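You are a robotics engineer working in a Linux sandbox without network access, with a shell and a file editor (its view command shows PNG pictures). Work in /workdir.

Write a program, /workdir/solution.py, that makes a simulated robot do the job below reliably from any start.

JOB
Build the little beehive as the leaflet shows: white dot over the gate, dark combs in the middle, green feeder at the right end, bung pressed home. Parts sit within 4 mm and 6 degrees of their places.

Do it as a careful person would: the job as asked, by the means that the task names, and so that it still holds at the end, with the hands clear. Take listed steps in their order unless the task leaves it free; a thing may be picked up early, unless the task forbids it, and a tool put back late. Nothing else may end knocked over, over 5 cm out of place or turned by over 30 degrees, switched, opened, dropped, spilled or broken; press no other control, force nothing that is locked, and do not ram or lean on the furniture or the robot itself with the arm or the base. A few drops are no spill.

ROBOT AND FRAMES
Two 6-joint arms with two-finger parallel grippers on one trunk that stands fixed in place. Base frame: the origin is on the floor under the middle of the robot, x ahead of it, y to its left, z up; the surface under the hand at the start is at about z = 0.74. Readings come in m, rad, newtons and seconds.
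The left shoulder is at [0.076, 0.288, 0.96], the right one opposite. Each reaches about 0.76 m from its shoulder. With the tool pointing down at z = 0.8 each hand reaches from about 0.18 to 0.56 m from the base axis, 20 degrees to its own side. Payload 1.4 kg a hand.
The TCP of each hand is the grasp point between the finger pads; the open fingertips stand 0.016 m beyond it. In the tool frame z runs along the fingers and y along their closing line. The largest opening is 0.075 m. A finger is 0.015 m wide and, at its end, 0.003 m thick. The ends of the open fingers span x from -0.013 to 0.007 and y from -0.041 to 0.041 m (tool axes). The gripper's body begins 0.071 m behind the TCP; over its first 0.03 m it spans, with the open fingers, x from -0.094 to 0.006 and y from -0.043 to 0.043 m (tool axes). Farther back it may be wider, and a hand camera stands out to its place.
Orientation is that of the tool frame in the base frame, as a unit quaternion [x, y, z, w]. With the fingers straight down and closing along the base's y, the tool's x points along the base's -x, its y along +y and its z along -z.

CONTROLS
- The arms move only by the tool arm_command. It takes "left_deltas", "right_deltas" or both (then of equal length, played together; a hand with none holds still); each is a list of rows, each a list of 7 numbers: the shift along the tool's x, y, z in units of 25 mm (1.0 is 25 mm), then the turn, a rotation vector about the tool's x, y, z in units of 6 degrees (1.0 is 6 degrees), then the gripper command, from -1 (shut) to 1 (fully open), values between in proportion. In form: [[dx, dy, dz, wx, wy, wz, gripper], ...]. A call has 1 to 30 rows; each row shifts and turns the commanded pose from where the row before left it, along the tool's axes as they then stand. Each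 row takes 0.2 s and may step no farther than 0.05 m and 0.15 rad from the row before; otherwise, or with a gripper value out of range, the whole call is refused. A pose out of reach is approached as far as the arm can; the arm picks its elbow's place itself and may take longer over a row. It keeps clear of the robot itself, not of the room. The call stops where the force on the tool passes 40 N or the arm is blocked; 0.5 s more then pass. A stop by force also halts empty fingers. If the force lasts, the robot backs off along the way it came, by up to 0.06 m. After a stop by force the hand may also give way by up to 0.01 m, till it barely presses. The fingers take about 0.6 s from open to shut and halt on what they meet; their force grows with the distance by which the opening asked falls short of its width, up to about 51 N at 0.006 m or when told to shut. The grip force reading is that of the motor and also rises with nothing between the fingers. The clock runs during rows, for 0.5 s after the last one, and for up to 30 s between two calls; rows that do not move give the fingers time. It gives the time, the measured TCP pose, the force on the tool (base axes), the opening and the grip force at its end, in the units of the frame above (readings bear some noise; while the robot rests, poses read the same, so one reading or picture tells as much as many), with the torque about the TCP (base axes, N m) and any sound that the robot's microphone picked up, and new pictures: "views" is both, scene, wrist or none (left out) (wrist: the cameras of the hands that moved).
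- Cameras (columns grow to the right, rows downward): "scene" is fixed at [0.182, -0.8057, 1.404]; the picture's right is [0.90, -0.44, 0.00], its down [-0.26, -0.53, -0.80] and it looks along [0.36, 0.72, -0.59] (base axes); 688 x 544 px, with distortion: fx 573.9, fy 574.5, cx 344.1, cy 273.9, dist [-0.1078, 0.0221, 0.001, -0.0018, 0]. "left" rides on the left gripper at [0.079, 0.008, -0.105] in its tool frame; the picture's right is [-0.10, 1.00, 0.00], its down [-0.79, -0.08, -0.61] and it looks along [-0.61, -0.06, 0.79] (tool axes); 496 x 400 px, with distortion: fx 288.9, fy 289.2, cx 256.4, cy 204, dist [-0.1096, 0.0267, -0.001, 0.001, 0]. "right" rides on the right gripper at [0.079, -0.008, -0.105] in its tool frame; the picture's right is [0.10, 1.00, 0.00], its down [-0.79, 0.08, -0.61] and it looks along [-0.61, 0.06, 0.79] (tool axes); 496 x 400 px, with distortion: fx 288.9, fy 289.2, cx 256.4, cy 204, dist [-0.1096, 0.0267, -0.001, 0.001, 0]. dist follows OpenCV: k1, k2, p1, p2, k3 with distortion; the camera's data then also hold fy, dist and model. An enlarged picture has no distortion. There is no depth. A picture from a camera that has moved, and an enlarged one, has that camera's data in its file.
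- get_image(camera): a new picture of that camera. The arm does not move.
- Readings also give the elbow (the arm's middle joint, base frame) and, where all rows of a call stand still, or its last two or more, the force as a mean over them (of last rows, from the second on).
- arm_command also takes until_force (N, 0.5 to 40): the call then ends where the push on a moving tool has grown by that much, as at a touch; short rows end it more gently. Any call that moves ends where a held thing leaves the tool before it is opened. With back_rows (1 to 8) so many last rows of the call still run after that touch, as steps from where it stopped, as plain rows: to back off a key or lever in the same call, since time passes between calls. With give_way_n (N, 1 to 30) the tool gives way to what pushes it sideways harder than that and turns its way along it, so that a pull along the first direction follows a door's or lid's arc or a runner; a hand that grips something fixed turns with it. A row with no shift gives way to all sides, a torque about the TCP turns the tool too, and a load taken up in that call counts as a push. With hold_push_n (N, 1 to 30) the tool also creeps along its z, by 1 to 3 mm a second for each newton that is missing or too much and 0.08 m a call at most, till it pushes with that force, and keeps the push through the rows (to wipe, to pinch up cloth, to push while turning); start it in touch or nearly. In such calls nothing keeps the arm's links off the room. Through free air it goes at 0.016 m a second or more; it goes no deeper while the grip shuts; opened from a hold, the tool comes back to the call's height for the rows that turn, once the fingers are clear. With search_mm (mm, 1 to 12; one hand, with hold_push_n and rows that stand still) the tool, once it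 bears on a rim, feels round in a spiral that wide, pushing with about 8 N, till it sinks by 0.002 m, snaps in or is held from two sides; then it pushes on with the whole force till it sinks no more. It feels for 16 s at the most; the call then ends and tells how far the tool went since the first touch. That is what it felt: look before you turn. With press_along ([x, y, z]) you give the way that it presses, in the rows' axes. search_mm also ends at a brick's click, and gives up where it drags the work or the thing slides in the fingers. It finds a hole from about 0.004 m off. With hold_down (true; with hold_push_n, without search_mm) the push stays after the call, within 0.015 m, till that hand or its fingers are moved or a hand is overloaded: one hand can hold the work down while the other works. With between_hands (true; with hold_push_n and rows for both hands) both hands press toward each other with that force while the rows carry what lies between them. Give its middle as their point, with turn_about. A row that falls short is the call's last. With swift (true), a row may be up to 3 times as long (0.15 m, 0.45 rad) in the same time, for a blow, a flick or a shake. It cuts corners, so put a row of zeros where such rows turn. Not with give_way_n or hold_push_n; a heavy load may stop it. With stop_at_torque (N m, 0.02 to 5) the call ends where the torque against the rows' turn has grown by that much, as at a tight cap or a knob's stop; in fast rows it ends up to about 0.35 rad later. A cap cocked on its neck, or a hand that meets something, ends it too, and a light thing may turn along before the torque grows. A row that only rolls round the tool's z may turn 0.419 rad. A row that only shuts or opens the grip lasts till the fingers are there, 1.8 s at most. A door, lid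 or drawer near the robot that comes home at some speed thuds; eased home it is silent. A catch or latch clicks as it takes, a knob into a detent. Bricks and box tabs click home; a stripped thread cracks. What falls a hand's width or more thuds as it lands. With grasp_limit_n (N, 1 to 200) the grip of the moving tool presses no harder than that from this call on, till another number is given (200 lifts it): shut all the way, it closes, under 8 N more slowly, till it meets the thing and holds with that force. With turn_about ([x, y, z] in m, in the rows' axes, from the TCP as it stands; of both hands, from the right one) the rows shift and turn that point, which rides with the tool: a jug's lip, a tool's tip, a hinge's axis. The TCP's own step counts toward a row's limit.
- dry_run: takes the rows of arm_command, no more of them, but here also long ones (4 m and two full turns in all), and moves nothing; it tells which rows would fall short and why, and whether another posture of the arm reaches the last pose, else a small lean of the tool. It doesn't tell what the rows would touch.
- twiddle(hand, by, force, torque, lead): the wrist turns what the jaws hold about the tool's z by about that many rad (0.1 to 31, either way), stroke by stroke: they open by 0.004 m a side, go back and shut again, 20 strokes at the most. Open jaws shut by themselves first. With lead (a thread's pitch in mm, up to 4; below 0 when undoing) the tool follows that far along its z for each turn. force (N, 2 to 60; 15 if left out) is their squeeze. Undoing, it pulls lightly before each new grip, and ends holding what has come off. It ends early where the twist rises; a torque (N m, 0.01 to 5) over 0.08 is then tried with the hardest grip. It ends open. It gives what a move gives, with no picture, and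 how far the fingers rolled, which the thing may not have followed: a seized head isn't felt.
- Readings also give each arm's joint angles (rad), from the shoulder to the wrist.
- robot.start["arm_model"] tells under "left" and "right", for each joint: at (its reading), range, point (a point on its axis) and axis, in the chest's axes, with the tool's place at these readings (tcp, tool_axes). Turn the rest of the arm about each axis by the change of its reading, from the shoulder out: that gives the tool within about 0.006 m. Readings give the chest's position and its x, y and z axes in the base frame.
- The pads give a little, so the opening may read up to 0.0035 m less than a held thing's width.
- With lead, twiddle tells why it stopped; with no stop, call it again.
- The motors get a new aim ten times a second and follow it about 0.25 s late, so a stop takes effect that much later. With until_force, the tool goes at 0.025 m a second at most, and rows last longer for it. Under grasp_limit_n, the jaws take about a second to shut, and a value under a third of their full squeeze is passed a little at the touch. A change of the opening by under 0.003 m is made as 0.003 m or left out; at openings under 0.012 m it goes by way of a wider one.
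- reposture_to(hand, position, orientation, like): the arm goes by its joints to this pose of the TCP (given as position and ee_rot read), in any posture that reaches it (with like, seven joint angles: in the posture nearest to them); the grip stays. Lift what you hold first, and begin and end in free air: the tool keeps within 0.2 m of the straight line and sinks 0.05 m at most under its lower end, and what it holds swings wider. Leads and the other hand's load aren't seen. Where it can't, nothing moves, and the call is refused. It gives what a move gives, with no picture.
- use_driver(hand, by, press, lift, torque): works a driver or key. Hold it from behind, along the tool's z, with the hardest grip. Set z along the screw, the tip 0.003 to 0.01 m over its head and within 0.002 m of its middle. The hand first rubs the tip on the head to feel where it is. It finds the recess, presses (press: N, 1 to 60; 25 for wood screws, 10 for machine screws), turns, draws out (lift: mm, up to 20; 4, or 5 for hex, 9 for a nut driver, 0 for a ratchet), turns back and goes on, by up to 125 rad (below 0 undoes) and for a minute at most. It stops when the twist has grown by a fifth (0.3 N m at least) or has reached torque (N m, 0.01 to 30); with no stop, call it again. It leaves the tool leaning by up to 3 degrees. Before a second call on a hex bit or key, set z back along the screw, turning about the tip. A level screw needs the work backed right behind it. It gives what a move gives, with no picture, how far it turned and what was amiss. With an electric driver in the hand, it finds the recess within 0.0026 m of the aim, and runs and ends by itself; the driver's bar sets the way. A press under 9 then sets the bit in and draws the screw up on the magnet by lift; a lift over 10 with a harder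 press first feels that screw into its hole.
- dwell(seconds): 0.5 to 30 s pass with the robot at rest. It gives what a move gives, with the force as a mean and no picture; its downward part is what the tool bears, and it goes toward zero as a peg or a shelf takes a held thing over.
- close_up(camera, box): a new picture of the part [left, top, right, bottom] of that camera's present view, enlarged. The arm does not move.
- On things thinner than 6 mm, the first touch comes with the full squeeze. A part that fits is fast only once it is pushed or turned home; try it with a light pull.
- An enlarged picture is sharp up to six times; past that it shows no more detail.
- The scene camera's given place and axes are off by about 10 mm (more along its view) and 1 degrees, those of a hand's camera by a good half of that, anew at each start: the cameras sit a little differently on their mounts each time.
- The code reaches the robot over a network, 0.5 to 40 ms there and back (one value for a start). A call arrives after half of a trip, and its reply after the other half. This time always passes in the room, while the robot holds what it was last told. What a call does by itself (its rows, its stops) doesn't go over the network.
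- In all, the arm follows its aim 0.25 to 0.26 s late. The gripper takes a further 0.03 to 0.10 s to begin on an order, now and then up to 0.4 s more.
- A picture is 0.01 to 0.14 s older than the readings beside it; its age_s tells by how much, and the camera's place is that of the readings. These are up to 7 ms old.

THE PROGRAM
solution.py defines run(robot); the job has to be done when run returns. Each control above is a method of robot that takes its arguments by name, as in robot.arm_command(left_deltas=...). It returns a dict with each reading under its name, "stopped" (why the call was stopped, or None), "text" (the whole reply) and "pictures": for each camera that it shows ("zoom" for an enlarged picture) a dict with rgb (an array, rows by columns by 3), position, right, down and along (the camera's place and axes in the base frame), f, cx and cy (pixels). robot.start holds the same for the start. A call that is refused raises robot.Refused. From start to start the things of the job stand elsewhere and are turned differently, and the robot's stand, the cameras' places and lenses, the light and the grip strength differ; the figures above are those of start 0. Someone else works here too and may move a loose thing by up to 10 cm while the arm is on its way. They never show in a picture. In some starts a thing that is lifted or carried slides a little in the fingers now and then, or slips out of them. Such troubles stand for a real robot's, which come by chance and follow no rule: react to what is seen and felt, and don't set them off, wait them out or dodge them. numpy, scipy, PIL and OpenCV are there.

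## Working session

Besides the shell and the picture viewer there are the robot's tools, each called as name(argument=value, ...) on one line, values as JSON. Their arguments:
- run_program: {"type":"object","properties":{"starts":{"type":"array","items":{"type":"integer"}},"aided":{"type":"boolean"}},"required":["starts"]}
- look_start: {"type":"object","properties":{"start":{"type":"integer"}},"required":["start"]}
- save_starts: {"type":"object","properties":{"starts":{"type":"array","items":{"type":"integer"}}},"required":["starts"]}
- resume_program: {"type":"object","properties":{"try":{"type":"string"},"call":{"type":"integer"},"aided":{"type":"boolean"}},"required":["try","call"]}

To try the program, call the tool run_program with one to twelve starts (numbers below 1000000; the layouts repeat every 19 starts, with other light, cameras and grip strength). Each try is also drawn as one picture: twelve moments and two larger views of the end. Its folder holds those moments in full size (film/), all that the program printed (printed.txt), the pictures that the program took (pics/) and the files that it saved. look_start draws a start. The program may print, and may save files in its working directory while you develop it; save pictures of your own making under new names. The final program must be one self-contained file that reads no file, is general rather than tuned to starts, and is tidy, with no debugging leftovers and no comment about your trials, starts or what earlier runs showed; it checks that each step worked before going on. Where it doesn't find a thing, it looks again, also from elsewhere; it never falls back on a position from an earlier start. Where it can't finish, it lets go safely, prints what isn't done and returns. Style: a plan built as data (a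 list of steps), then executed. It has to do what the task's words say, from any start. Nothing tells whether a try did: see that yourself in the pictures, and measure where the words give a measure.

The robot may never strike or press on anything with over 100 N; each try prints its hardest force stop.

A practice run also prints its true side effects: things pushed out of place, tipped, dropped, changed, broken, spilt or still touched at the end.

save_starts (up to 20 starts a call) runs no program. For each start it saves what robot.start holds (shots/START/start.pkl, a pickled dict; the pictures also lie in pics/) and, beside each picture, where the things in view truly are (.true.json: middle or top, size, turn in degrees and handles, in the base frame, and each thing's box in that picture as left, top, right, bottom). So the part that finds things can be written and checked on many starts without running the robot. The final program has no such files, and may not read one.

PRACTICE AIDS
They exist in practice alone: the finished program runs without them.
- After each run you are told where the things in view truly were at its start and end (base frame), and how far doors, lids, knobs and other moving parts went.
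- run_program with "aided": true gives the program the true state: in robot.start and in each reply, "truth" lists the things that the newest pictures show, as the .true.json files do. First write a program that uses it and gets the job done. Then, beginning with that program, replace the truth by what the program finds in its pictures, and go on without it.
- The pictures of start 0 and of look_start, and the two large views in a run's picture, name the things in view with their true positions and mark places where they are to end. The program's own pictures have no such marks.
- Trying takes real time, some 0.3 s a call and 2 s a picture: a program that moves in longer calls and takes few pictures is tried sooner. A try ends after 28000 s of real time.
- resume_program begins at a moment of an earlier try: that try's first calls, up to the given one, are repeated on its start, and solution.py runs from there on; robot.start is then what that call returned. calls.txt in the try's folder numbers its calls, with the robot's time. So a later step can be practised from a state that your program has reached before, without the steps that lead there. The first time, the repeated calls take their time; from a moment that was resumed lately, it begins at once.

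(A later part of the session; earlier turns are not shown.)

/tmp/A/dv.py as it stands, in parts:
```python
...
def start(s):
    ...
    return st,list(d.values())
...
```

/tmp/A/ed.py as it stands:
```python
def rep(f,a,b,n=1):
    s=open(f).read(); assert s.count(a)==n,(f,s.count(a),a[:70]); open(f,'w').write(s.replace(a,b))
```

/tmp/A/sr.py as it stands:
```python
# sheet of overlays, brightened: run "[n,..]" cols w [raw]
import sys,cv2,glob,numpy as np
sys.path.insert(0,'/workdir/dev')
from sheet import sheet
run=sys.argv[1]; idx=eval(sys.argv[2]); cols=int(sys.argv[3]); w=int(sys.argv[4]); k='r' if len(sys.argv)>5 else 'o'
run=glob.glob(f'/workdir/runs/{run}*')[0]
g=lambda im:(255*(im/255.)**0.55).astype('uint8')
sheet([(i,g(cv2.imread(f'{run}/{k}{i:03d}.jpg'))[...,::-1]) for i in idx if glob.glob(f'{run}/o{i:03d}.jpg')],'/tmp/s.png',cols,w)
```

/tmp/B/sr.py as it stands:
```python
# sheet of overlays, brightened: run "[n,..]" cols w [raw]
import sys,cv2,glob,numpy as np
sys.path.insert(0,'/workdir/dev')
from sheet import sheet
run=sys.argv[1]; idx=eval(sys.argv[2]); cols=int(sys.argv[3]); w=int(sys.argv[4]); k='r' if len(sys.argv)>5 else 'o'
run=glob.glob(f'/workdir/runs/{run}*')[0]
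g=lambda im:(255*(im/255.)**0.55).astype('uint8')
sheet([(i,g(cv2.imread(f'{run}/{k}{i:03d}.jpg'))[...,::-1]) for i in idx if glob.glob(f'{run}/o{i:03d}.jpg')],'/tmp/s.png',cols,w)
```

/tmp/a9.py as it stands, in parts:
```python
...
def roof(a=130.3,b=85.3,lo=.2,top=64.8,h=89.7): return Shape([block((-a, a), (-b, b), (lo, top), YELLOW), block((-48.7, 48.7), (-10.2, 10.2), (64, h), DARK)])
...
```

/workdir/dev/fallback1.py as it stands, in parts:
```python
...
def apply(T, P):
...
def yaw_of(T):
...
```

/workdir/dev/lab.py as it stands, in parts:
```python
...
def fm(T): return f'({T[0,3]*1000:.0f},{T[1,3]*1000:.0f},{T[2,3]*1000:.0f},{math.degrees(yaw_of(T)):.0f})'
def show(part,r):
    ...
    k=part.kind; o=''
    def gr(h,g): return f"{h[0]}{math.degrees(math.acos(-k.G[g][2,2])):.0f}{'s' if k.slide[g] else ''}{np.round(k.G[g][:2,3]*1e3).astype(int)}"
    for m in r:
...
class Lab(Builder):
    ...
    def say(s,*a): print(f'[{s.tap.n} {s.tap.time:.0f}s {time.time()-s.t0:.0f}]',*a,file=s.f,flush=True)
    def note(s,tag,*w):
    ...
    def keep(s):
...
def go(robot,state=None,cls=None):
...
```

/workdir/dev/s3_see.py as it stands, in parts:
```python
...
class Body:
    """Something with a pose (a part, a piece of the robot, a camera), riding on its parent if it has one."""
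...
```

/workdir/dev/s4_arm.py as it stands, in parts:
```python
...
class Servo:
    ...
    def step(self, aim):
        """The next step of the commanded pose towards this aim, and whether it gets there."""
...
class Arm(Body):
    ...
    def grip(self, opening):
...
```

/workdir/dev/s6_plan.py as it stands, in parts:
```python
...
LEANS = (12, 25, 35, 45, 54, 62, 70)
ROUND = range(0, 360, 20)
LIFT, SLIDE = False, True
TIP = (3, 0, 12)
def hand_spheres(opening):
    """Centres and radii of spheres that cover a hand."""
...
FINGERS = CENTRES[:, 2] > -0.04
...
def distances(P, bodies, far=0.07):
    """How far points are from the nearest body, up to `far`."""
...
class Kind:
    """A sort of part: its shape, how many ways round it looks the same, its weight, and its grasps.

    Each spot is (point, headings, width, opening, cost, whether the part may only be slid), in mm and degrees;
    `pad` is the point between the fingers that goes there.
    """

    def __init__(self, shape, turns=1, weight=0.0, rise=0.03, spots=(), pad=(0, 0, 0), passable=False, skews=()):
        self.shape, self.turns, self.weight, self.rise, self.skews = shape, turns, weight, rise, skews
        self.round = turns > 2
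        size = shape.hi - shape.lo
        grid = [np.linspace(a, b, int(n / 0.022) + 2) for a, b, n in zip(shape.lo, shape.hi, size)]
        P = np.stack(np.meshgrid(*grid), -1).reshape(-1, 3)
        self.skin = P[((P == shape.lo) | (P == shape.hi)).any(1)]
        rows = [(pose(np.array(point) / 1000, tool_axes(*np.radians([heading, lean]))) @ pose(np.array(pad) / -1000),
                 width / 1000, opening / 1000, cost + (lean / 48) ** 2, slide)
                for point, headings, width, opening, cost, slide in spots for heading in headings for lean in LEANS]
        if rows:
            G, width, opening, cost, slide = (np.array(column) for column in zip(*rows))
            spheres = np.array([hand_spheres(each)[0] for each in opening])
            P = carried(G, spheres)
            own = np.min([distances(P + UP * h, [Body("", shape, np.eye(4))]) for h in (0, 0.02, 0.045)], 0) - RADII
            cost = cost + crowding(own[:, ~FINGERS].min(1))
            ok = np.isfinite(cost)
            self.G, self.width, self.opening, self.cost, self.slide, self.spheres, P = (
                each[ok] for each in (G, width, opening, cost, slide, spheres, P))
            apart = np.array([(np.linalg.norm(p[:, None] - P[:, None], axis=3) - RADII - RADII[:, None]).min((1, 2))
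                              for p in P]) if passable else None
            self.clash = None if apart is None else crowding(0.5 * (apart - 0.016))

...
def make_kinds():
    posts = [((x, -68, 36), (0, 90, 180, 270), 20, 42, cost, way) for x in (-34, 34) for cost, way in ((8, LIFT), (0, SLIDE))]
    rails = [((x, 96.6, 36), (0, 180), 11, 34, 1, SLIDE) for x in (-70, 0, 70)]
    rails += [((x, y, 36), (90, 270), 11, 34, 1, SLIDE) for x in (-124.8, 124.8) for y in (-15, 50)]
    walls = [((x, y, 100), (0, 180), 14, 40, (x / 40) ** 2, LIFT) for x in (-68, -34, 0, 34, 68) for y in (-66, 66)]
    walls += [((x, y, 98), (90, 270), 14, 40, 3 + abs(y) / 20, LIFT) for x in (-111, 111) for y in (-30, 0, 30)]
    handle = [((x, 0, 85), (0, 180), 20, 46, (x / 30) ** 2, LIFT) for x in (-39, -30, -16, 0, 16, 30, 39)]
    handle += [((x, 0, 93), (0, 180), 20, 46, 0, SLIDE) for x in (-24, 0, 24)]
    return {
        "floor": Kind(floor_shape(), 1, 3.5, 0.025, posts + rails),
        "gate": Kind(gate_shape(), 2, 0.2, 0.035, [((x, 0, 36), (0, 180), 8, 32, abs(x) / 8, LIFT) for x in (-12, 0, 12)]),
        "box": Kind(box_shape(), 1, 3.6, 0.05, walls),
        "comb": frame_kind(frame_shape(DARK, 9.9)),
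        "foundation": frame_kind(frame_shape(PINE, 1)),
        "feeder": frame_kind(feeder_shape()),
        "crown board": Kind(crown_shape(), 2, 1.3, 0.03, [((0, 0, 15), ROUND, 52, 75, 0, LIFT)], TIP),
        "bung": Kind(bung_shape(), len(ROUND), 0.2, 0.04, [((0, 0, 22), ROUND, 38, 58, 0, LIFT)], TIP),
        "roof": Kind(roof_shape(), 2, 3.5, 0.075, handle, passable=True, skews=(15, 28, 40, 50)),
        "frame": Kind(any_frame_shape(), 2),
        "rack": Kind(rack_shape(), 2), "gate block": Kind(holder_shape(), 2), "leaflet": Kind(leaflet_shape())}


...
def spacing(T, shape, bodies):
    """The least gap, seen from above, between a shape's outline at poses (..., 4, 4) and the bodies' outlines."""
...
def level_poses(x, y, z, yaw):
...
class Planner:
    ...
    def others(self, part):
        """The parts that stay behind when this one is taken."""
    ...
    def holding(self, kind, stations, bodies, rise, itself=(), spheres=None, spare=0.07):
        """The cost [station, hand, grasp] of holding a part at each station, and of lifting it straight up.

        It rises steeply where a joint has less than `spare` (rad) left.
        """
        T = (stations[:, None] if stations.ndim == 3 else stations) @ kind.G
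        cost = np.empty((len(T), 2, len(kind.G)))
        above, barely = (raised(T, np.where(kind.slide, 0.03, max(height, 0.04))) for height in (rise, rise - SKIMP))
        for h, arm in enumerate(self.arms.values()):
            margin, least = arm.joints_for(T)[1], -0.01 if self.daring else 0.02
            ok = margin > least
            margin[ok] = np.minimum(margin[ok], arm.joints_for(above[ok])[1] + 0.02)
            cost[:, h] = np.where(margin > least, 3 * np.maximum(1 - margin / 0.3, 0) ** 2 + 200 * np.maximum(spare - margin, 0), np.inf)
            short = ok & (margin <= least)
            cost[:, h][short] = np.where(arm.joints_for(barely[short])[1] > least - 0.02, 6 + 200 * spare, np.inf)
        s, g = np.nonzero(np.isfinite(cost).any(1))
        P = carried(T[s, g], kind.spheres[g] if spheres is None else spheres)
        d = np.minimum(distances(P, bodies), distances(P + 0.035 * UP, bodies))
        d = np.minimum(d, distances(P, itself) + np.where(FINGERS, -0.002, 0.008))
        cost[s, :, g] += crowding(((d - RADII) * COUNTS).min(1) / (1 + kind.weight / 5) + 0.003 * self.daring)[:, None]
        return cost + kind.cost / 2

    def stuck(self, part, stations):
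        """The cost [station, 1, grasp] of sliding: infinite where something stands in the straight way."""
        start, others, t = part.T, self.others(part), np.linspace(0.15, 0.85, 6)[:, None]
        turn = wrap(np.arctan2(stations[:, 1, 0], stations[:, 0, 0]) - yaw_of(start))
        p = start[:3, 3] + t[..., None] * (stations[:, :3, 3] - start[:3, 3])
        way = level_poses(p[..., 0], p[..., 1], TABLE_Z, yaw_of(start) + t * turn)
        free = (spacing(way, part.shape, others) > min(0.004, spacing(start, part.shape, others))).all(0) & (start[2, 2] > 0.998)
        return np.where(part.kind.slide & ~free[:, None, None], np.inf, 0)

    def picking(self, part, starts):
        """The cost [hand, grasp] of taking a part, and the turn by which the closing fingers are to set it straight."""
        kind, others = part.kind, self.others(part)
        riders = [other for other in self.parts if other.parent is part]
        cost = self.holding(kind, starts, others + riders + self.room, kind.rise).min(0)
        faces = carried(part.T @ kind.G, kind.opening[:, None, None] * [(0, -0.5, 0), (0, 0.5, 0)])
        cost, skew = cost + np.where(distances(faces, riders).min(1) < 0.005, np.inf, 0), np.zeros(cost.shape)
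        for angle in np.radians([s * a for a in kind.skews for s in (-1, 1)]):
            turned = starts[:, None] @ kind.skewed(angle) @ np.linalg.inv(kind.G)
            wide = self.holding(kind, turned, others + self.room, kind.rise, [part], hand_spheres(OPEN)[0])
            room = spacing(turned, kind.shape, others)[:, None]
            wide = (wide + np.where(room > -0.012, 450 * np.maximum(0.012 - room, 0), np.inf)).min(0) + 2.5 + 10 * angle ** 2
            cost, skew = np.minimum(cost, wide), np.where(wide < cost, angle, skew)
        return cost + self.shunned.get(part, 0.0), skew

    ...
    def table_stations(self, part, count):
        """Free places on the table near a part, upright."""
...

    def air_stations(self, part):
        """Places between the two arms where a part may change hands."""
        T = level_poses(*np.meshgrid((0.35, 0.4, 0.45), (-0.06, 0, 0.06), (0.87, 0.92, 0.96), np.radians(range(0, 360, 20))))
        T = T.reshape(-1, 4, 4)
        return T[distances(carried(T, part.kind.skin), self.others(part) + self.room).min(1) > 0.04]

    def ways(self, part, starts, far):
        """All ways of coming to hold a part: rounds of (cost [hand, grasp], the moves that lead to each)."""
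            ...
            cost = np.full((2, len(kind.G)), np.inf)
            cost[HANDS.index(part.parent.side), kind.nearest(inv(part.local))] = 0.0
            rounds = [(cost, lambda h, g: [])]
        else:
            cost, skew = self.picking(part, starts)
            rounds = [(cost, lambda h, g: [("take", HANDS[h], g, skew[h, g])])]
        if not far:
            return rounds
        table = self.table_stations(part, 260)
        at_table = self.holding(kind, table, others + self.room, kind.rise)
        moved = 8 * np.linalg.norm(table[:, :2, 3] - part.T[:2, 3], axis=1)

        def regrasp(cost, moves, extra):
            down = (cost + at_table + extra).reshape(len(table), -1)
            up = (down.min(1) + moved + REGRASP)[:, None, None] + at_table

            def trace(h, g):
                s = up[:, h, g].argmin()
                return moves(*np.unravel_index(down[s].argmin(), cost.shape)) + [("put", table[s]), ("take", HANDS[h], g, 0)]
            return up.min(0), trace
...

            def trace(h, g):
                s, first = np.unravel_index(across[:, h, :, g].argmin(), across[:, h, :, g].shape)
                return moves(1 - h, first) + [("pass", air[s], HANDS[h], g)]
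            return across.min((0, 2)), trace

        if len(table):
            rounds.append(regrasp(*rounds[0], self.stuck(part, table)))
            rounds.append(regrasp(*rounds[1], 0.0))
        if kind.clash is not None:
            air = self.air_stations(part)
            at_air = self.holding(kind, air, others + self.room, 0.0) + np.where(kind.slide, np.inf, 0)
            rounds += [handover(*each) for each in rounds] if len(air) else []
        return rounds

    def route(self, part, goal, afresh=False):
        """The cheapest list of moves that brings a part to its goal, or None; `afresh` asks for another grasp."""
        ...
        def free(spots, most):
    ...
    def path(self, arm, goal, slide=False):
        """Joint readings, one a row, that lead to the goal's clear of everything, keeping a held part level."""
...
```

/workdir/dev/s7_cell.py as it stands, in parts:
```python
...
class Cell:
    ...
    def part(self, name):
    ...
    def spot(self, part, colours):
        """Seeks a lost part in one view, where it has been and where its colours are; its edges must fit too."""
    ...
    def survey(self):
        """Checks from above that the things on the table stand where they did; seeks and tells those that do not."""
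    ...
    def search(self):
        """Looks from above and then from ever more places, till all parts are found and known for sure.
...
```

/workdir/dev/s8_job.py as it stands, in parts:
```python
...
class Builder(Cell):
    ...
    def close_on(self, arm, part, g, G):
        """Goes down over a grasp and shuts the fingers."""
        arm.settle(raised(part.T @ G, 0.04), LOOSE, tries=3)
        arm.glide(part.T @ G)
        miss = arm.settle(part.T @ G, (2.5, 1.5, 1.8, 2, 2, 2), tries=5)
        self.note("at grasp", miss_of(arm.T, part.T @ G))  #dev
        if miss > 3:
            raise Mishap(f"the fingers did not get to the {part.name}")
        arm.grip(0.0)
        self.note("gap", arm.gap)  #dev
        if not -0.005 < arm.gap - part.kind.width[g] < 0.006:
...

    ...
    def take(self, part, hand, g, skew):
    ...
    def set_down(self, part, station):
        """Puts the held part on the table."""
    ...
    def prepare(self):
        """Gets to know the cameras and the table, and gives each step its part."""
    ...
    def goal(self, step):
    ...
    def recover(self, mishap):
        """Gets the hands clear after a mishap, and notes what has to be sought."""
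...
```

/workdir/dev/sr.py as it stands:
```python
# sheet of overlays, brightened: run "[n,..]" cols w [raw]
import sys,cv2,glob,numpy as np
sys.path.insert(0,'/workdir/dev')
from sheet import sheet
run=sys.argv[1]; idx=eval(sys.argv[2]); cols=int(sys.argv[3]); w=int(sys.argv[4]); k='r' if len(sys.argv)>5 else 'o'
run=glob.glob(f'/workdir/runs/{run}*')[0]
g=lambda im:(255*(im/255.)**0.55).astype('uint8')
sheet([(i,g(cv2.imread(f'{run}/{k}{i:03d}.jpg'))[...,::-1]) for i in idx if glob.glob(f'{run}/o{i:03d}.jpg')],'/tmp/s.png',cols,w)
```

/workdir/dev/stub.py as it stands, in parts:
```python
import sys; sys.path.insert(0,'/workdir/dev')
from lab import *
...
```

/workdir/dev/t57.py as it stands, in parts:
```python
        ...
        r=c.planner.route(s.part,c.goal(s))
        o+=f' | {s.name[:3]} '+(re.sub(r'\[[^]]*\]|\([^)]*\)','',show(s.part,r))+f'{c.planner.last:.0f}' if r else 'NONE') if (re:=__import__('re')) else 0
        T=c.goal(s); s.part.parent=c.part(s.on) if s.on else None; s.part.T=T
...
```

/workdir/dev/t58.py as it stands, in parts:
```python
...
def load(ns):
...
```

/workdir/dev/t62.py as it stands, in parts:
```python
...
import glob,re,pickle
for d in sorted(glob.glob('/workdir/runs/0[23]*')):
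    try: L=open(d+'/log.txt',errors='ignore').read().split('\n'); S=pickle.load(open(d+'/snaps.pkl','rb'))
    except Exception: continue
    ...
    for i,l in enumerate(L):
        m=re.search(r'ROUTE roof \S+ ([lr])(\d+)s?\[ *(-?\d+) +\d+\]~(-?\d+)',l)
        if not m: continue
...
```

```bash
cd /workdir/dev; export OMP_NUM_THREADS=1 OPENBLAS_NUM_THREADS=1; cat > /tmp/e2.py <<'EOF'
from ed import rep
f='s6_plan.py'
rep(f,"LIFT, SLIDE = False, True","LIFT, SLIDE, FORK = range(3)  # a fork holds loosely and aslant, and can only turn a part on the spot, one way round")
rep(f,"""    Each spot is (point, headings, width, opening, cost, whether the part may only be slid), in mm and degrees;""",
"""    Each spot is (point, headings, width, opening, cost, what can be done with the part), in mm and degrees;""")
rep(f,"""                 width / 1000, opening / 1000, cost + (lean / 48) ** 2, slide)
                for point, headings, width, opening, cost, slide in spots for heading in headings for lean in LEANS]
        if rows:
            G, width, opening, cost, slide = (np.array(column) for column in zip(*rows))
""","""                 width / 1000, opening / 1000, cost + (lean / 48) ** 2, use)
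                for point, headings, width, opening, cost, use in spots for heading in headings
                for lean in LEANS if lean > 50 or use != FORK]
        if rows:
            G, width, opening, cost, use = (np.array(column) for column in zip(*rows))
""")
rep(f,"""            self.G, self.width, self.opening, self.cost, self.slide, self.spheres, P = (
                each[ok] for each in (G, width, opening, cost, slide, spheres, P))
""","""            self.G, self.width, self.opening, self.cost, self.spheres, use, P = (
                each[ok] for each in (G, width, opening, cost, spheres, use, P))
            self.slide, self.fork = use != LIFT, (use == FORK) * np.sign(self.G[:, 0, 2] * self.G[:, 1, 2])
""")
rep(f,"""    return {
        "floor": Kind(""","""    handle += [((22.5 * i, 8 * j, 83), (-j * (90 + 34 * i),), 56, 75, 0, FORK) for i in (-1, 1) for j in (-1, 1)]
    return {
        "floor": Kind(""")
rep(f,"""        return np.where(part.kind.slide & ~free[:, None, None], np.inf, 0)
""","""        swung = (part.kind.fork * turn[:, None] > 0.35) & (np.linalg.norm(stations[:, :3, 3] - start[:3, 3], axis=1) < 0.06)[:, None]
        return np.where(part.kind.slide & ~free[:, None] | (part.kind.fork != 0) & ~swung, np.inf, 0)[:, None]
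""")
rep(f,"""            wide = (wide + np.where(room > -0.012, 450 * np.maximum(0.012 - room, 0), np.inf)).min(0) + 2.5 + 10 * angle ** 2
""","""            wide += np.where((room > -0.012) & (kind.fork == 0), 450 * np.maximum(0.012 - room, 0), np.inf)
            wide = wide.min(0) + 2.5 + 10 * angle ** 2 + 25 * (abs(angle) > 0.8)
""")
rep(f,"np.where(FINGERS, -0.002, 0.008))","np.where(FINGERS, -0.002, 0.004))")
rep(f,"""    def air_stations(self, part):""","""    def swing_stations(self, part):
        \"\"\"Free places that a part can be turned to almost on the spot.\"\"\"
        steps, turns = np.linspace(-0.042, 0.042, 7), np.outer((-1, 1), np.radians([25, 35, 45, 55]))
        T = level_poses(*np.meshgrid(part.T[0, 3] + steps, part.T[1, 3] + steps, TABLE_Z, yaw_of(part.T) + turns)).reshape(-1, 4, 4)
        return T[spacing(T, part.shape, self.others(part)) > 0.012]

    def air_stations(self, part):""")
rep(f,"""        table = self.table_stations(part, 260)
        at_table =""","""        table = self.table_stations(part, 260)
        if kind.fork.any() and part.parent is None:
            table = np.concatenate([table, self.swing_stations(part)])
        at_table =""")
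rep(f,"regrasp(*rounds[1], 0.0))","regrasp(*rounds[1], np.where(kind.fork, np.inf, 0)))")
f='s8_job.py'
rep(f,"""        arm.grip(0.0)
        self.note("gap\"""","""        arm.grip(part.kind.width[g] if part.kind.fork[g] else 0.0)
        self.note("gap\"""")
rep('lab.py',"{'s' if k.slide[g] else ''}","{'F' if k.fork[g] else 's' if k.slide[g] else ''}")
EOF
PYTHONPATH=.:$PYTHONPATH python3 /tmp/e2.py; grep -n "width.max" s*.py
cat > /tmp/c2.py <<'EOF'
import sys,glob,pickle,re,time; sys.path.insert(0,'/workdir/dev')
from lab import *
kinds=make_kinds(); k=kinds['roof']; body=Body('',k.shape,np.eye(4))
if len(sys.argv)<2:
  for g in np.nonzero(k.fork)[0]:
    S=hand_spheres(OPEN); d=distances(apply(k.G[g],S[0]),[body])-S[1]
    print(k.G[g][:3,3]*1e3,np.round(k.G[g][:3,2],2),k.fork[g],round(k.cost[g],1),round(d[~FINGERS].min()*1e3),round(d[FINGERS].min()*1e3))
for d in sum([sorted(glob.glob('/workdir/runs/'+a+'*')) for a in sys.argv[1:]],[]):
    L=[l for l in open(d+'/log.txt') if 'ROUTE roof' in l]
    if not L: continue
    n=int(L[0][1:].split()[0]); st=max(x for x in [int(f.split('state')[-1][:-4]) for f in glob.glob(d+'/state*.pkl')] if x<=n)
    s=Lab.__new__(Lab); s.__dict__.update(pickle.load(open(f'{d}/state{st}.pkl','rb')))
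    for p in s.parts: p.kind=kinds[p.name]; p.shape=p.kind.shape
    s.planner.shunned={}; t=time.time(); step=s.steps[-1]
    m=s.planner.route(step.part,s.goal(step))
    print(d.split('/')[-1],'L%d'%(int(d.split('start')[-1])%19),re.sub(r'\([^)]*\)','',L[0].split('roof')[1]).strip(),' -> ',fm(step.part.T),show(step.part,m),round(s.planner.last,1),f'{time.time()-t:.0f}s')
EOF
python3 /tmp/c2.py; python3 /tmp/c2.py 042 043 045 049
```

```text
s6_plan.py:324:            placing = self.holding(kind, goals, others + self.room, kind.rise, spheres=hand_spheres(kind.width.max())[0])
[-22.5  -8.   83. ] [ 0.5  0.7 -0.6] 1.0 1.3 21 4
[-22.5  -8.   83. ] [ 0.5  0.7 -0.5] 1.0 1.7 19 5
[-22.5  -8.   83. ] [ 0.5  0.8 -0.3] 1.0 2.2 14 5
[-22.5   8.   83. ] [ 0.5 -0.7 -0.6] -1.0 1.3 21 4
[-22.5   8.   83. ] [ 0.5 -0.7 -0.5] -1.0 1.7 19 5
[-22.5   8.   83. ] [ 0.5 -0.8 -0.3] -1.0 2.2 14 5
[22.5 -8.  83. ] [-0.5  0.7 -0.6] -1.0 1.3 21 4
[22.5 -8.  83. ] [-0.5  0.7 -0.5] -1.0 1.7 19 5
[22.5 -8.  83. ] [-0.5  0.8 -0.3] -1.0 2.2 14 5
[22.5  8.  83. ] [-0.5 -0.7 -0.6] 1.0 1.3 21 4
[22.5  8.  83. ] [-0.5 -0.7 -0.5] 1.0 1.7 19 5
[22.5  8.  83. ] [-0.5 -0.8 -0.3] 1.0 2.2 14 5
042_start2111 L2 r54[-39   0]~-40> 12.6  ->  (618,-285,739,86) r54[-39   0]~-40>(550,0,856,82) 13.2 1s
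042_start2113 L4 r54[30  0]~50=l54[-30   0]> 22.5  ->  (708,-337,739,90) r54F[22  8]>(730,-326,740,153)r54[30  0]=(350,-60,920,-100)l54[-30   0]>(580,29,856,-61) 21.2 1s
042_start2115 L6 r54[39  0]~15=l70[-30   0]> 21.9  ->  (609,-271,739,102) r54[39  0]~15=(350,-60,920,-100)l70[-30   0]>(629,20,856,-74) 21.9 1s
042_start2117 L8 r70[-30   0]=l62[30  0]> 13.2  ->  (785,-305,738,-5) r70[-30   0]=(350,-60,920,80)l62[30  0]>(631,-9,856,135) 13.2 1s
042_start2122 L13 r70[-30   0]~-15> 8.3  ->  (716,-418,739,56) r70[-39   0]~-15>(559,-67,856,76) 8.7 0s
042_start2125 L16 r70[39  0]~50> 23.5  ->  (755,-343,739,97) r70F[22  8]>(783,-371,740,142)r70[39  0]>(670,23,857,-112) 25.1 1s
043_start2117 L8 r70[-30   0]=l62[30  0]> 13.4  ->  (785,-304,739,-5) r70[-30   0]=(350,-60,920,80)l62[30  0]>(625,-8,856,138) 13.4 1s
043_start2126 L17 r62[30  0]~50=l62[-30   0]> 24.4  ->  (698,-339,739,80) r62F[22  8]>(740,-353,740,135)r70[30  0]=(350,-60,920,-100)l62[-30   0]>(631,-19,856,-56) 23.6 1s
043_start2127 L18 r70[39  0]~15> 8.7  ->  (644,-387,739,95) r70[39  0]~15>(607,-77,855,148) 8.7 0s
043_start2128 L0 r62[39  0]~15=l70[-30   0]> 18.4  ->  (608,-343,739,99) r62[39  0]~15=(350,-60,920,-100)l70[-30   0]>(615,43,856,-72) 18.4 1s
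043_start2129 L1 r54[30  0]~28> 8.5  ->  (587,-343,739,101) r54[30  0]~28>(530,-34,856,160) 9.0 1s
043_start2130 L2 r54[-39   0]~-28> 8.9  ->  (616,-288,739,86) r54[-39   0]~-28>(543,1,855,80) 9.3 1s
045_start2131 L3 r70[-30   0]=l54[30  0]> 12.2  ->  (823,-310,739,-2) r70[-30   0]=(350,-60,920,80)l54[30  0]>(599,-47,855,127) 12.2 1s
045_start2133 L5 r54[30  0]=l70[-30   0]> 12.0  ->  (658,-376,739,124) r54[30  0]=(350,-60,920,-100)l70[-30   0]>(596,26,856,-76) 12.0 1s
045_start2134 L6 r54[39  0]~15=l70[-30   0]> 22.9  ->  (602,-269,739,102) r54[39  0]~15=(350,-60,920,-100)l70[-30   0]>(626,23,856,-76) 22.9 1s
045_start2136 L8 r70[-30   0]=l62[30  0]> 13.3  ->  (785,-306,739,-5) r70[-30   0]=(350,-60,920,80)l62[30  0]>(627,-8,856,137) 13.3 1s
049_start2137 L9 r62[-16   0]> 3.2  ->  (654,-269,739,7) r62[-16   0]>(529,-2,856,-25) 3.2 0s
049_start2138 L10 r62[-30   0]> 2.8  ->  (592,-151,739,81) r62[-30   0]>(542,169,856,58) 2.8 0s
049_start2139 L11 r62[30  0]~15> 8.0  ->  (609,-285,739,102) r70[30  0]~15>(535,20,855,-87) 8.0 0s
049_start2140 L12 r70[39  0]=l54[-16   0]> 13.7  ->  (739,-391,739,123) r70[39  0]=(350,-60,920,-100)l54[-16   0]>(587,51,856,-57) 13.7 1s
049_start2141 L13 r70[-30   0]~-15> 8.1  ->  (716,-420,739,56) r70[-30   0]~-15>(555,-72,856,75) 8.6 0s
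049_start2142 L14 r62[30  0]~15> 7.2  ->  (571,-274,739,92) r62[30  0]~15>(531,38,855,-90) 7.2 0s
049_start2143 L15 r70[-39   0]~-28> 15.2  ->  (662,-236,739,93) r62[-39   0]~-28>(525,66,855,89) 16.2 1s
049_start2144 L16 r70[39  0]~50> 17.4  ->  (756,-341,739,97) r70F[22  8]>(784,-369,740,142)r70[39  0]>(667,14,856,-111) 19.2 1s
```

```bash
cd /workdir/dev; cat > /tmp/e3.py <<'EOF'
from ed import rep
rep('s6_plan.py',"""            placing = self.holding(kind, goals, others + self.room, kind.rise, spheres=hand_spheres(kind.width.max())[0])
""","""            placing = self.holding(kind, goals, others + self.room, kind.rise, spheres=hand_spheres(kind.width[0])[0])
""")
EOF
PYTHONPATH=.:$PYTHONPATH python3 /tmp/e3.py; cat stub.py
cat > /workdir/solution.py <<'EOF'
import sys; sys.path.insert(0,'/workdir/dev')
from lab import *
class T(Lab):
    def build(s):
        s.search(); s.prepare(); roof=s.part('roof'); mishap=None
        for attempt in range(4):
            try:
                if mishap: s.recover(mishap)
                mishap=None; s.survey(); s.search()
                rounds=s.planner.ways(roof,roof.T[None],True)
                total=np.array([c+np.where(roof.kind.slide,np.inf,0) for c,_ in rounds[:2]])
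                k,h,g=np.unravel_index(total.argmin(),total.shape); moves=rounds[k][1](h,g); s.planner.last=total.min(); s.note('route',roof,moves); s.keep()
                s.take(roof,*moves[0][1:])
                if k: s.set_down(roof,moves[1][1]); s.say('AFTER',fm(roof.T))
                else: s.say('HELD',inv(roof.local)[:3,3]*1e3); return
            except Mishap as e:
                s.note('MISHAP',e); mishap=e
    def finish(s): pass
def run(robot): go(robot,None,T)
EOF
```

```text
import sys; sys.path.insert(0,'/workdir/dev')
from lab import *
def run(robot):
    go(robot)
```

run_program(starts=[2145,2151,2163,2182], aided=true)

```text
start 2145: the program ran to its end; ended at 259 s after 104 calls; force stops 0; side effects: none; picture: runs/050_start2145/film.png
truly, at the start (base frame, m): hive floor middle [0.674, 0.001, 0.758], turned 85.0 degrees; entrance gate middle [0.486, 0.107, 0.765], turned -54.0 degrees; hive box middle [0.708, 0.371, 0.795], turned 11.0 degrees; foundation frame middle [0.463, -0.211, 0.797], turned -87.0 degrees; foundation frame middle [0.469, -0.334, 0.797], turned -87.0 degrees; comb frame middle [0.465, -0.252, 0.797], turned -87.0 degrees; comb frame middle [0.473, -0.416, 0.797], turned -87.0 degrees; foundation frame middle [0.471, -0.375, 0.797], turned -87.0 degrees; frame feeder middle [0.467, -0.293, 0.797], turned -87.0 degrees; crown board middle [0.463, 0.312, 0.752], turned -91.0 degrees; hive roof middle [0.701, -0.337, 0.785], turned -100.0 degrees; cork bung middle [0.432, 0.002, 0.755], turned -114.0 degrees; gate block middle [0.486, 0.107, 0.748], turned -54.0 degrees; frame rack middle [0.468, -0.313, 0.789], turned -87.0 degrees
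truly, at the end (base frame, m): hive floor middle [0.674, 0.001, 0.758], turned 85.0 degrees; entrance gate middle [0.486, 0.107, 0.765], turned -54.0 degrees; hive box middle [0.708, 0.371, 0.795], turned 11.0 degrees; foundation frame middle [0.463, -0.211, 0.797], turned -87.0 degrees; foundation frame middle [0.469, -0.334, 0.797], turned -87.0 degrees; comb frame middle [0.465, -0.252, 0.797], turned -87.0 degrees; comb frame middle [0.473, -0.416, 0.797], turned -87.0 degrees; foundation frame middle [0.471, -0.375, 0.797], turned -87.0 degrees; frame feeder middle [0.467, -0.293, 0.797], turned -87.0 degrees; crown board middle [0.463, 0.312, 0.752], turned -91.0 degrees; hive roof middle [0.782, -0.391, 0.785], turned -81.0 degrees; cork bung middle [0.432, 0.002, 0.755], turned -114.0 degrees; frame rack middle [0.468, -0.313, 0.789], turned -87.0 degrees; leaflet middle [0.955, -0.11, 0.873], turned -87.0 degrees

start 2151: the program ran to its end; ended at 240 s after 99 calls; force stops 0; side effects: hv roof is still touched; picture: runs/050_start2151/film.png
truly, at the start (base frame, m): hive floor middle [0.67, 0.003, 0.758], turned 98.0 degrees; entrance gate middle [0.472, 0.191, 0.765], turned -118.0 degrees; hive box middle [0.699, 0.332, 0.795], turned 70.0 degrees; foundation frame middle [0.462, -0.134, 0.797], turned -93.0 degrees; foundation frame middle [0.456, -0.256, 0.797], turned -93.0 degrees; comb frame middle [0.46, -0.175, 0.797], turned -93.0 degrees; comb frame middle [0.451, -0.338, 0.797], turned -93.0 degrees; foundation frame middle [0.453, -0.297, 0.797], turned -93.0 degrees; frame feeder middle [0.458, -0.215, 0.797], turned -93.0 degrees; crown board middle [0.471, 0.385, 0.752], turned -80.0 degrees; hive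 roof middle [0.702, -0.339, 0.785], turned 90.0 degrees; cork bung middle [0.437, -0.005, 0.755], turned 174.0 degrees; gate block middle [0.472, 0.191, 0.748], turned -118.0 degrees; frame rack middle [0.457, -0.236, 0.789], turned -93.0 degrees
truly, at the end (base frame, m): hive floor middle [0.67, 0.003, 0.758], turned 98.0 degrees; entrance gate middle [0.472, 0.191, 0.765], turned -118.0 degrees; hive box middle [0.699, 0.332, 0.795], turned 70.0 degrees; foundation frame middle [0.462, -0.134, 0.797], turned -93.0 degrees; foundation frame middle [0.456, -0.256, 0.797], turned -93.0 degrees; comb frame middle [0.46, -0.175, 0.797], turned -93.0 degrees; comb frame middle [0.451, -0.338, 0.797], turned -93.0 degrees; foundation frame middle [0.453, -0.297, 0.797], turned -93.0 degrees; frame feeder middle [0.458, -0.215, 0.797], turned -93.0 degrees; crown board middle [0.471, 0.385, 0.752], turned -80.0 degrees; hive roof middle [0.739, -0.37, 0.785], turned 104.0 degrees; cork bung middle [0.437, -0.005, 0.755], turned 174.0 degrees; frame rack middle [0.457, -0.236, 0.789], turned -93.0 degrees; gate block middle [0.472, 0.191, 0.748], turned -118.0 degrees

start 2163: the program ran to its end; ended at 278 s after 113 calls; force stops 0; side effects: none; picture: runs/050_start2163/film.png
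truly, at the start (base frame, m): hive floor middle [0.697, 0.105, 0.758], turned -96.0 degrees; entrance gate middle [0.533, 0.147, 0.765], turned -95.0 degrees; hive box middle [0.723, 0.486, 0.795], turned 74.0 degrees; foundation frame middle [0.534, -0.143, 0.797], turned -98.0 degrees; foundation frame middle [0.517, -0.265, 0.797], turned -98.0 degrees; comb frame middle [0.528, -0.184, 0.797], turned -98.0 degrees; comb frame middle [0.506, -0.346, 0.797], turned -98.0 degrees; foundation frame middle [0.512, -0.306, 0.797], turned -98.0 degrees; frame feeder middle [0.523, -0.225, 0.797], turned -98.0 degrees; crown board middle [0.512, 0.395, 0.752], turned -91.0 degrees; hive roof middle [0.749, -0.342, 0.785], turned -84.0 degrees; cork bung middle [0.5, 0.026, 0.755], turned 134.0 degrees; gate block middle [0.533, 0.147, 0.748], turned -95.0 degrees; frame rack middle [0.52, -0.245, 0.789], turned -98.0 degrees
truly, at the end (base frame, m): hive floor middle [0.697, 0.105, 0.758], turned -96.0 degrees; entrance gate middle [0.533, 0.147, 0.765], turned -95.0 degrees; hive box middle [0.723, 0.486, 0.795], turned 74.0 degrees; foundation frame middle [0.534, -0.143, 0.797], turned -98.0 degrees; foundation frame middle [0.517, -0.265, 0.797], turned -98.0 degrees; comb frame middle [0.528, -0.184, 0.797], turned -98.0 degrees; comb frame middle [0.506, -0.346, 0.797], turned -98.0 degrees; foundation frame middle [0.512, -0.306, 0.797], turned -98.0 degrees; frame feeder middle [0.523, -0.225, 0.797], turned -98.0 degrees; crown board middle [0.512, 0.395, 0.752], turned -91.0 degrees; hive roof middle [0.8, -0.375, 0.785], turned -63.0 degrees; cork bung middle [0.5, 0.026, 0.755], turned 134.0 degrees; frame rack middle [0.52, -0.245, 0.789], turned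 -98.0 degrees; gate block middle [0.533, 0.147, 0.748], turned -95.0 degrees

start 2182: the program ran to its end; ended at 257 s after 110 calls; force stops 0; side effects: none; picture: runs/050_start2182/film.png
truly, at the start (base frame, m): hive floor middle [0.697, 0.105, 0.758], turned -96.0 degrees; entrance gate middle [0.533, 0.147, 0.765], turned -95.0 degrees; hive box middle [0.723, 0.486, 0.795], turned 74.0 degrees; foundation frame middle [0.534, -0.143, 0.797], turned -98.0 degrees; foundation frame middle [0.517, -0.265, 0.797], turned -98.0 degrees; comb frame middle [0.528, -0.184, 0.797], turned -98.0 degrees; comb frame middle [0.506, -0.346, 0.797], turned -98.0 degrees; foundation frame middle [0.512, -0.306, 0.797], turned -98.0 degrees; frame feeder middle [0.523, -0.225, 0.797], turned -98.0 degrees; crown board middle [0.512, 0.395, 0.752], turned -91.0 degrees; hive roof middle [0.749, -0.342, 0.785], turned -84.0 degrees; cork bung middle [0.5, 0.026, 0.755], turned 134.0 degrees; gate block middle [0.533, 0.147, 0.748], turned -95.0 degrees; frame rack middle [0.52, -0.245, 0.789], turned -98.0 degrees
truly, at the end (base frame, m): hive floor middle [0.697, 0.105, 0.758], turned -96.0 degrees; entrance gate middle [0.533, 0.147, 0.765], turned -95.0 degrees; hive box middle [0.723, 0.486, 0.795], turned 74.0 degrees; foundation frame middle [0.534, -0.143, 0.797], turned -98.0 degrees; foundation frame middle [0.517, -0.265, 0.797], turned -98.0 degrees; comb frame middle [0.528, -0.184, 0.797], turned -98.0 degrees; comb frame middle [0.506, -0.346, 0.797], turned -98.0 degrees; foundation frame middle [0.512, -0.306, 0.797], turned -98.0 degrees; frame feeder middle [0.523, -0.225, 0.797], turned -98.0 degrees; crown board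 middle [0.512, 0.395, 0.752], turned -91.0 degrees; hive roof middle [0.794, -0.401, 0.785], turned -63.0 degrees; cork bung middle [0.5, 0.026, 0.755], turned 134.0 degrees; frame rack middle [0.52, -0.245, 0.789], turned -98.0 degrees; gate block middle [0.533, 0.147, 0.748], turned -95.0 degrees
```

```bash
cd /workdir/dev; for s in 2145 2151 2163 2182; do echo == $s; grep "ROUTE\|MISHAP\|gap\|AFTER\|HELD\|at grasp\|Error" /workdir/runs/050_start$s/log.txt | cut -c1-140; done; sed -n '/ROUTE/,$p' /workdir/runs/050_start2163/log.txt | head -24 | cut -c1-200
```

```text
== 2145
[32 102s 136] ROUTE roof (699,-336,739,80) r54F[22  8]>(741,-336,740,135)r70[30  0] 12.5
[42 126s 155] at grasp [-0.4 -0.  -1.7 -0.5  0.5 -0.4]
[43 127s 156] gap 0.0561
[46 131s 165] MISHAP the roof is not where it was
[56 150s 184] ROUTE roof (745,-348,740,86) r70F[22  8]>(745,-362,740,141)r62[30  0] 12.8
[62 168s 196] at grasp [ 0.5 -1.   1.6 -0.1 -0.3 -0.3]
[63 169s 197] gap 0.0561
[66 174s 205] MISHAP the roof is not where it was
[75 193s 223] ROUTE roof (759,-364,740,91) r70F[22  8]>(745,-364,740,146)r62[30  0] 12.7
[81 211s 236] at grasp [ 0.3 -1.1  1.4 -0.1 -0.  -0.1]
[82 212s 237] gap 0.0561
[85 217s 244] MISHAP the roof is not where it was
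[94 236s 261] ROUTE roof (767,-376,740,94) r70F[22  8]>(753,-376,740,149)r62[30  0] 12.7
[100 253s 272] at grasp [-0.2  0.4  0.4  0.   0.2  0.2]
[101 255s 273] gap 0.0561
[104 259s 281] MISHAP the roof is not where it was
== 2151
[32 88s 125] ROUTE roof (701,-339,739,90) r54F[22  8]>(712,-326,740,158)r54[16  0] 11.3
[38 104s 139] at grasp [ 0.5  1.2 -1.4  0.  -0.3  0.2]
[39 105s 141] gap 0.056
[42 110s 150] MISHAP the roof is not where it was
[51 130s 170] ROUTE roof (727,-351,740,96) r54F[22  8]>(713,-351,740,151)r54[16  0] 11.2
[57 148s 182] at grasp [ 0.4  0.5 -0.8  0.   0.  -0.1]
[58 149s 183] gap 0.056
[61 153s 190] MISHAP the roof is not where it was
[70 172s 208] ROUTE roof (730,-358,740,98) r54F[22  8]>(716,-358,740,153)r54[16  0] 11.2
[76 191s 220] at grasp [-0.3  0.3 -1.7  0.1 -0.  -0.1]
[77 193s 222] gap 0.056
[80 197s 230] MISHAP the roof is not where it was
[89 216s 248] ROUTE roof (734,-366,740,102) r54F[22  8]>(720,-352,740,157)r54[16  0] 11.3
[95 235s 260] at grasp [ 0.6 -0.1  0.8 -0.  -0.2 -0.2]
[96 236s 261] gap 0.056
[99 240s 267] MISHAP the roof is not where it was
== 2163
[29 78s 118] ROUTE roof (750,-342,739,97) r70F[22  8]>(776,-334,740,147)r70[30  0] 14.8
[36 98s 134] at grasp [ 0.5  0.2  0.9 -0.1 -0.1  0. ]
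[37 100s 135] gap 0.056
[40 104s 145] MISHAP the roof is not where it was
[50 128s 168] ROUTE roof (788,-351,740,105) r70F[22  8]>(774,-351,740,150)r70[30  0] 13.3
[59 154s 185] at grasp [ 0.2 -1.1  1.6  0.1  0.2  0.2]
[60 155s 185] gap 0.056
[63 160s 192] MISHAP the roof is not where it was
[73 183s 211] ROUTE roof (798,-362,740,110) r70F[22  8]>(770,-376,740,145)r70[30  0] 13.4
[82 210s 230] at grasp [-0.5 -0.2 -1.3  0.2  0.5  0. ]
[83 211s 231] gap 0.056
[86 215s 238] MISHAP the roof is not where it was
[96 239s 258] ROUTE roof (799,-373,740,115) r70F[22  8]>(771,-373,740,150)r70[30  0] 13.6
[109 273s 278] at grasp [-0.1 -0.9 -4.4  0.2  0.1  0.3]
[110 274s 279] gap 0.056
[113 278s 287] MISHAP the roof is not where it was
== 2182
[32 87s 125] ROUTE roof (748,-343,739,96) r70F[22  8]>(762,-385,740,141)r70[30  0] 14.8
[41 110s 145] at grasp [ 0.6  1.1 -0.  -0.7 -0.5 -0.4]
[42 111s 146] gap 0.056
[45 116s 157] MISHAP the roof is not where it was
[55 136s 176] ROUTE roof (774,-376,740,104) r70F[22  8]>(774,-376,740,149)r70[30  0] 12.9
[63 158s 190] at grasp [ 0.7 -0.2  0.8  0.   0.  -0. ]
[64 159s 191] gap 0.056
[67 163s 198] MISHAP the roof is not where it was
[77 184s 217] ROUTE roof (789,-385,740,109) r70F[22  8]>(761,-413,740,144)r70[30  0] 13.3
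[85 206s 233] at grasp [-0.4 -0.1  1.1 -0.2 -0.  -0.1]
[86 207s 234] gap 0.056
[89 211s 240] MISHAP the roof is not where it was
[98 231s 257] ROUTE roof (791,-396,740,113) r70F[22  8]>(763,-410,740,138)r70[30  0] 13.3
[106 252s 271] at grasp [-1.2  1.5  0.7  0.1  0.4  0.1]
[107 253s 272] gap 0.056
[110 257s 278] MISHAP the roof is not where it was
[29 78s 118] ROUTE roof (750,-342,739,97) r70F[22  8]>(776,-334,740,147)r70[30  0] 14.8
[33 95s 130]   o17  
[35 95s 132]   o18  righ[ 4.5  0.1  1.8 -0.   0.4 -0.4] 
[36 98s 134] at grasp [ 0.5  0.2  0.9 -0.1 -0.1  0. ]
[37 100s 135] gap 0.056
[40 104s 143]   o20 roo:0.1/221/0.1 roof[ 0.3  2.7  0.9  0.9 -0.2 -0.9] BAD roof
[40 104s 144]   o22  
[40 104s 144] best of roof [0.7] 18 [-0.  0.  0.  0. -0. -0.]
[40 104s 144] best of roof [0.9 2.1 1.  1.3 2.9 0.9 2.6] 73 [-13.2 -12.3  20.9 -12.6  11.6  -0.9]
[40 104s 144]   o24 roo:0.1/218/0.1 roof[ 1.   6.   1.1  2.9 -0.6 -1.4] BAD roof
[40 104s 145]   o26  
[40 104s 145] MISHAP the roof is not where it was
[44 111s 151]   o28  
[48 128s 164]   o29  
[48 128s 164] candidate roof (772,-337,740,147) 0.37 0.99
[49 128s 166] best of roof [0.8] 32 [-0.9 -3.  -0.3 -0.2 -0.  -5.5]
[49 128s 166] tried roof (774,-335,740,141) 0.41 0.08
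[49 128s 166] candidate roof (751,-341,739,97) 0.25 1.00
[50 128s 167] best of roof [9.6] 330 [-14.1 -34.8   1.6   0.    0.1   7.9]
[50 128s 167] tried roof (788,-351,741,104) 0.68 0.96
[50 128s 167]   o30  
[50 128s 168] ROUTE roof (788,-351,740,105) r70F[22  8]>(774,-351,740,150)r70[30  0] 13.3
[54 147s 180]   o31  
[56 147s 181]   o32  
```

```bash
cd /workdir/dev; python3 sr.py 050_start2163 "[18,19,20,21]" 2 800 raw; cat t40.py; python3 t40.py 050_start2163 35 42 roof
```

```text
from lab import *
import glob
run=glob.glob(f'/workdir/runs/{sys.argv[1]}*')[0] if (sys:=__import__('sys')) else 0
a,b=int(sys.argv[2]),int(sys.argv[3]); names=sys.argv[4].split(',')
st,log=pickle.load(open(run+'/log.pkl','rb'))
off=int(sys.argv[5]) if len(sys.argv)>5 else 0
for i,(n,k,r) in enumerate(log,1+off):
    if a<=i<=b:
        h='left' if 'left_deltas' in k else 'right'
        s=f"{i} {n[:7]} {len(k.get(h+'_deltas',[]))}"
        if n=='arm_command': s+=f" {h[0]} {np.array(r[h+'_position'])*1e3} F{np.array(r[h+'_wrist_force'])} gap {r[h+'_finger_gap']*1e3:.1f} {r['stopped'] or ''}"
        for t in r.get('truth') or []:
            if NM.get(t['name']) in names and (t['name'] not in('comb frame','foundation frame') or t['centre'][2]>.8 or len(sys.argv)>6): s+=f" | {NM[t['name']]} {np.array(t['centre'])*1e3} y{t['yaw']} t{t['tilt']}"
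        print(s)
35 close_u 0 | roof [ 749. -342.  785.] y-84.0 t0
36 arm_com 9 r [ 736.5 -318.   829. ] F[ 0.8 -0.4 -0.6] gap 75.1  | roof [ 749. -342.  785.] y-84.0 t0
37 arm_com 3 r [ 736.7 -316.8  829. ] F[ 0.5 -0.3  0. ] gap 56.0  | roof [ 751. -347.  785.] y-82.0 t0
38 arm_com 17 r [ 746.3 -329.6  824.3] F[-2.8 -0.1 -0.5] gap 56.0  | roof [ 785. -351.  785.] y-76.0 t0
39 get_ima 0 | roof [ 785. -351.  785.] y-76.0 t0
40 close_u 0 | roof [ 785. -351.  785.] y-76.0 t0
41 arm_com 3 r [ 746.2 -330.1  824.1] F[-3.1 -0.7  0.4] gap 56.0  | roof [ 785. -351.  785.] y-76.0 t0
42 arm_com 3 r [ 746.2 -330.3  824.1] F[-3.  -0.2  0.8] gap 75.1  | roof [ 786. -351.  785.] y-76.0 t0
```

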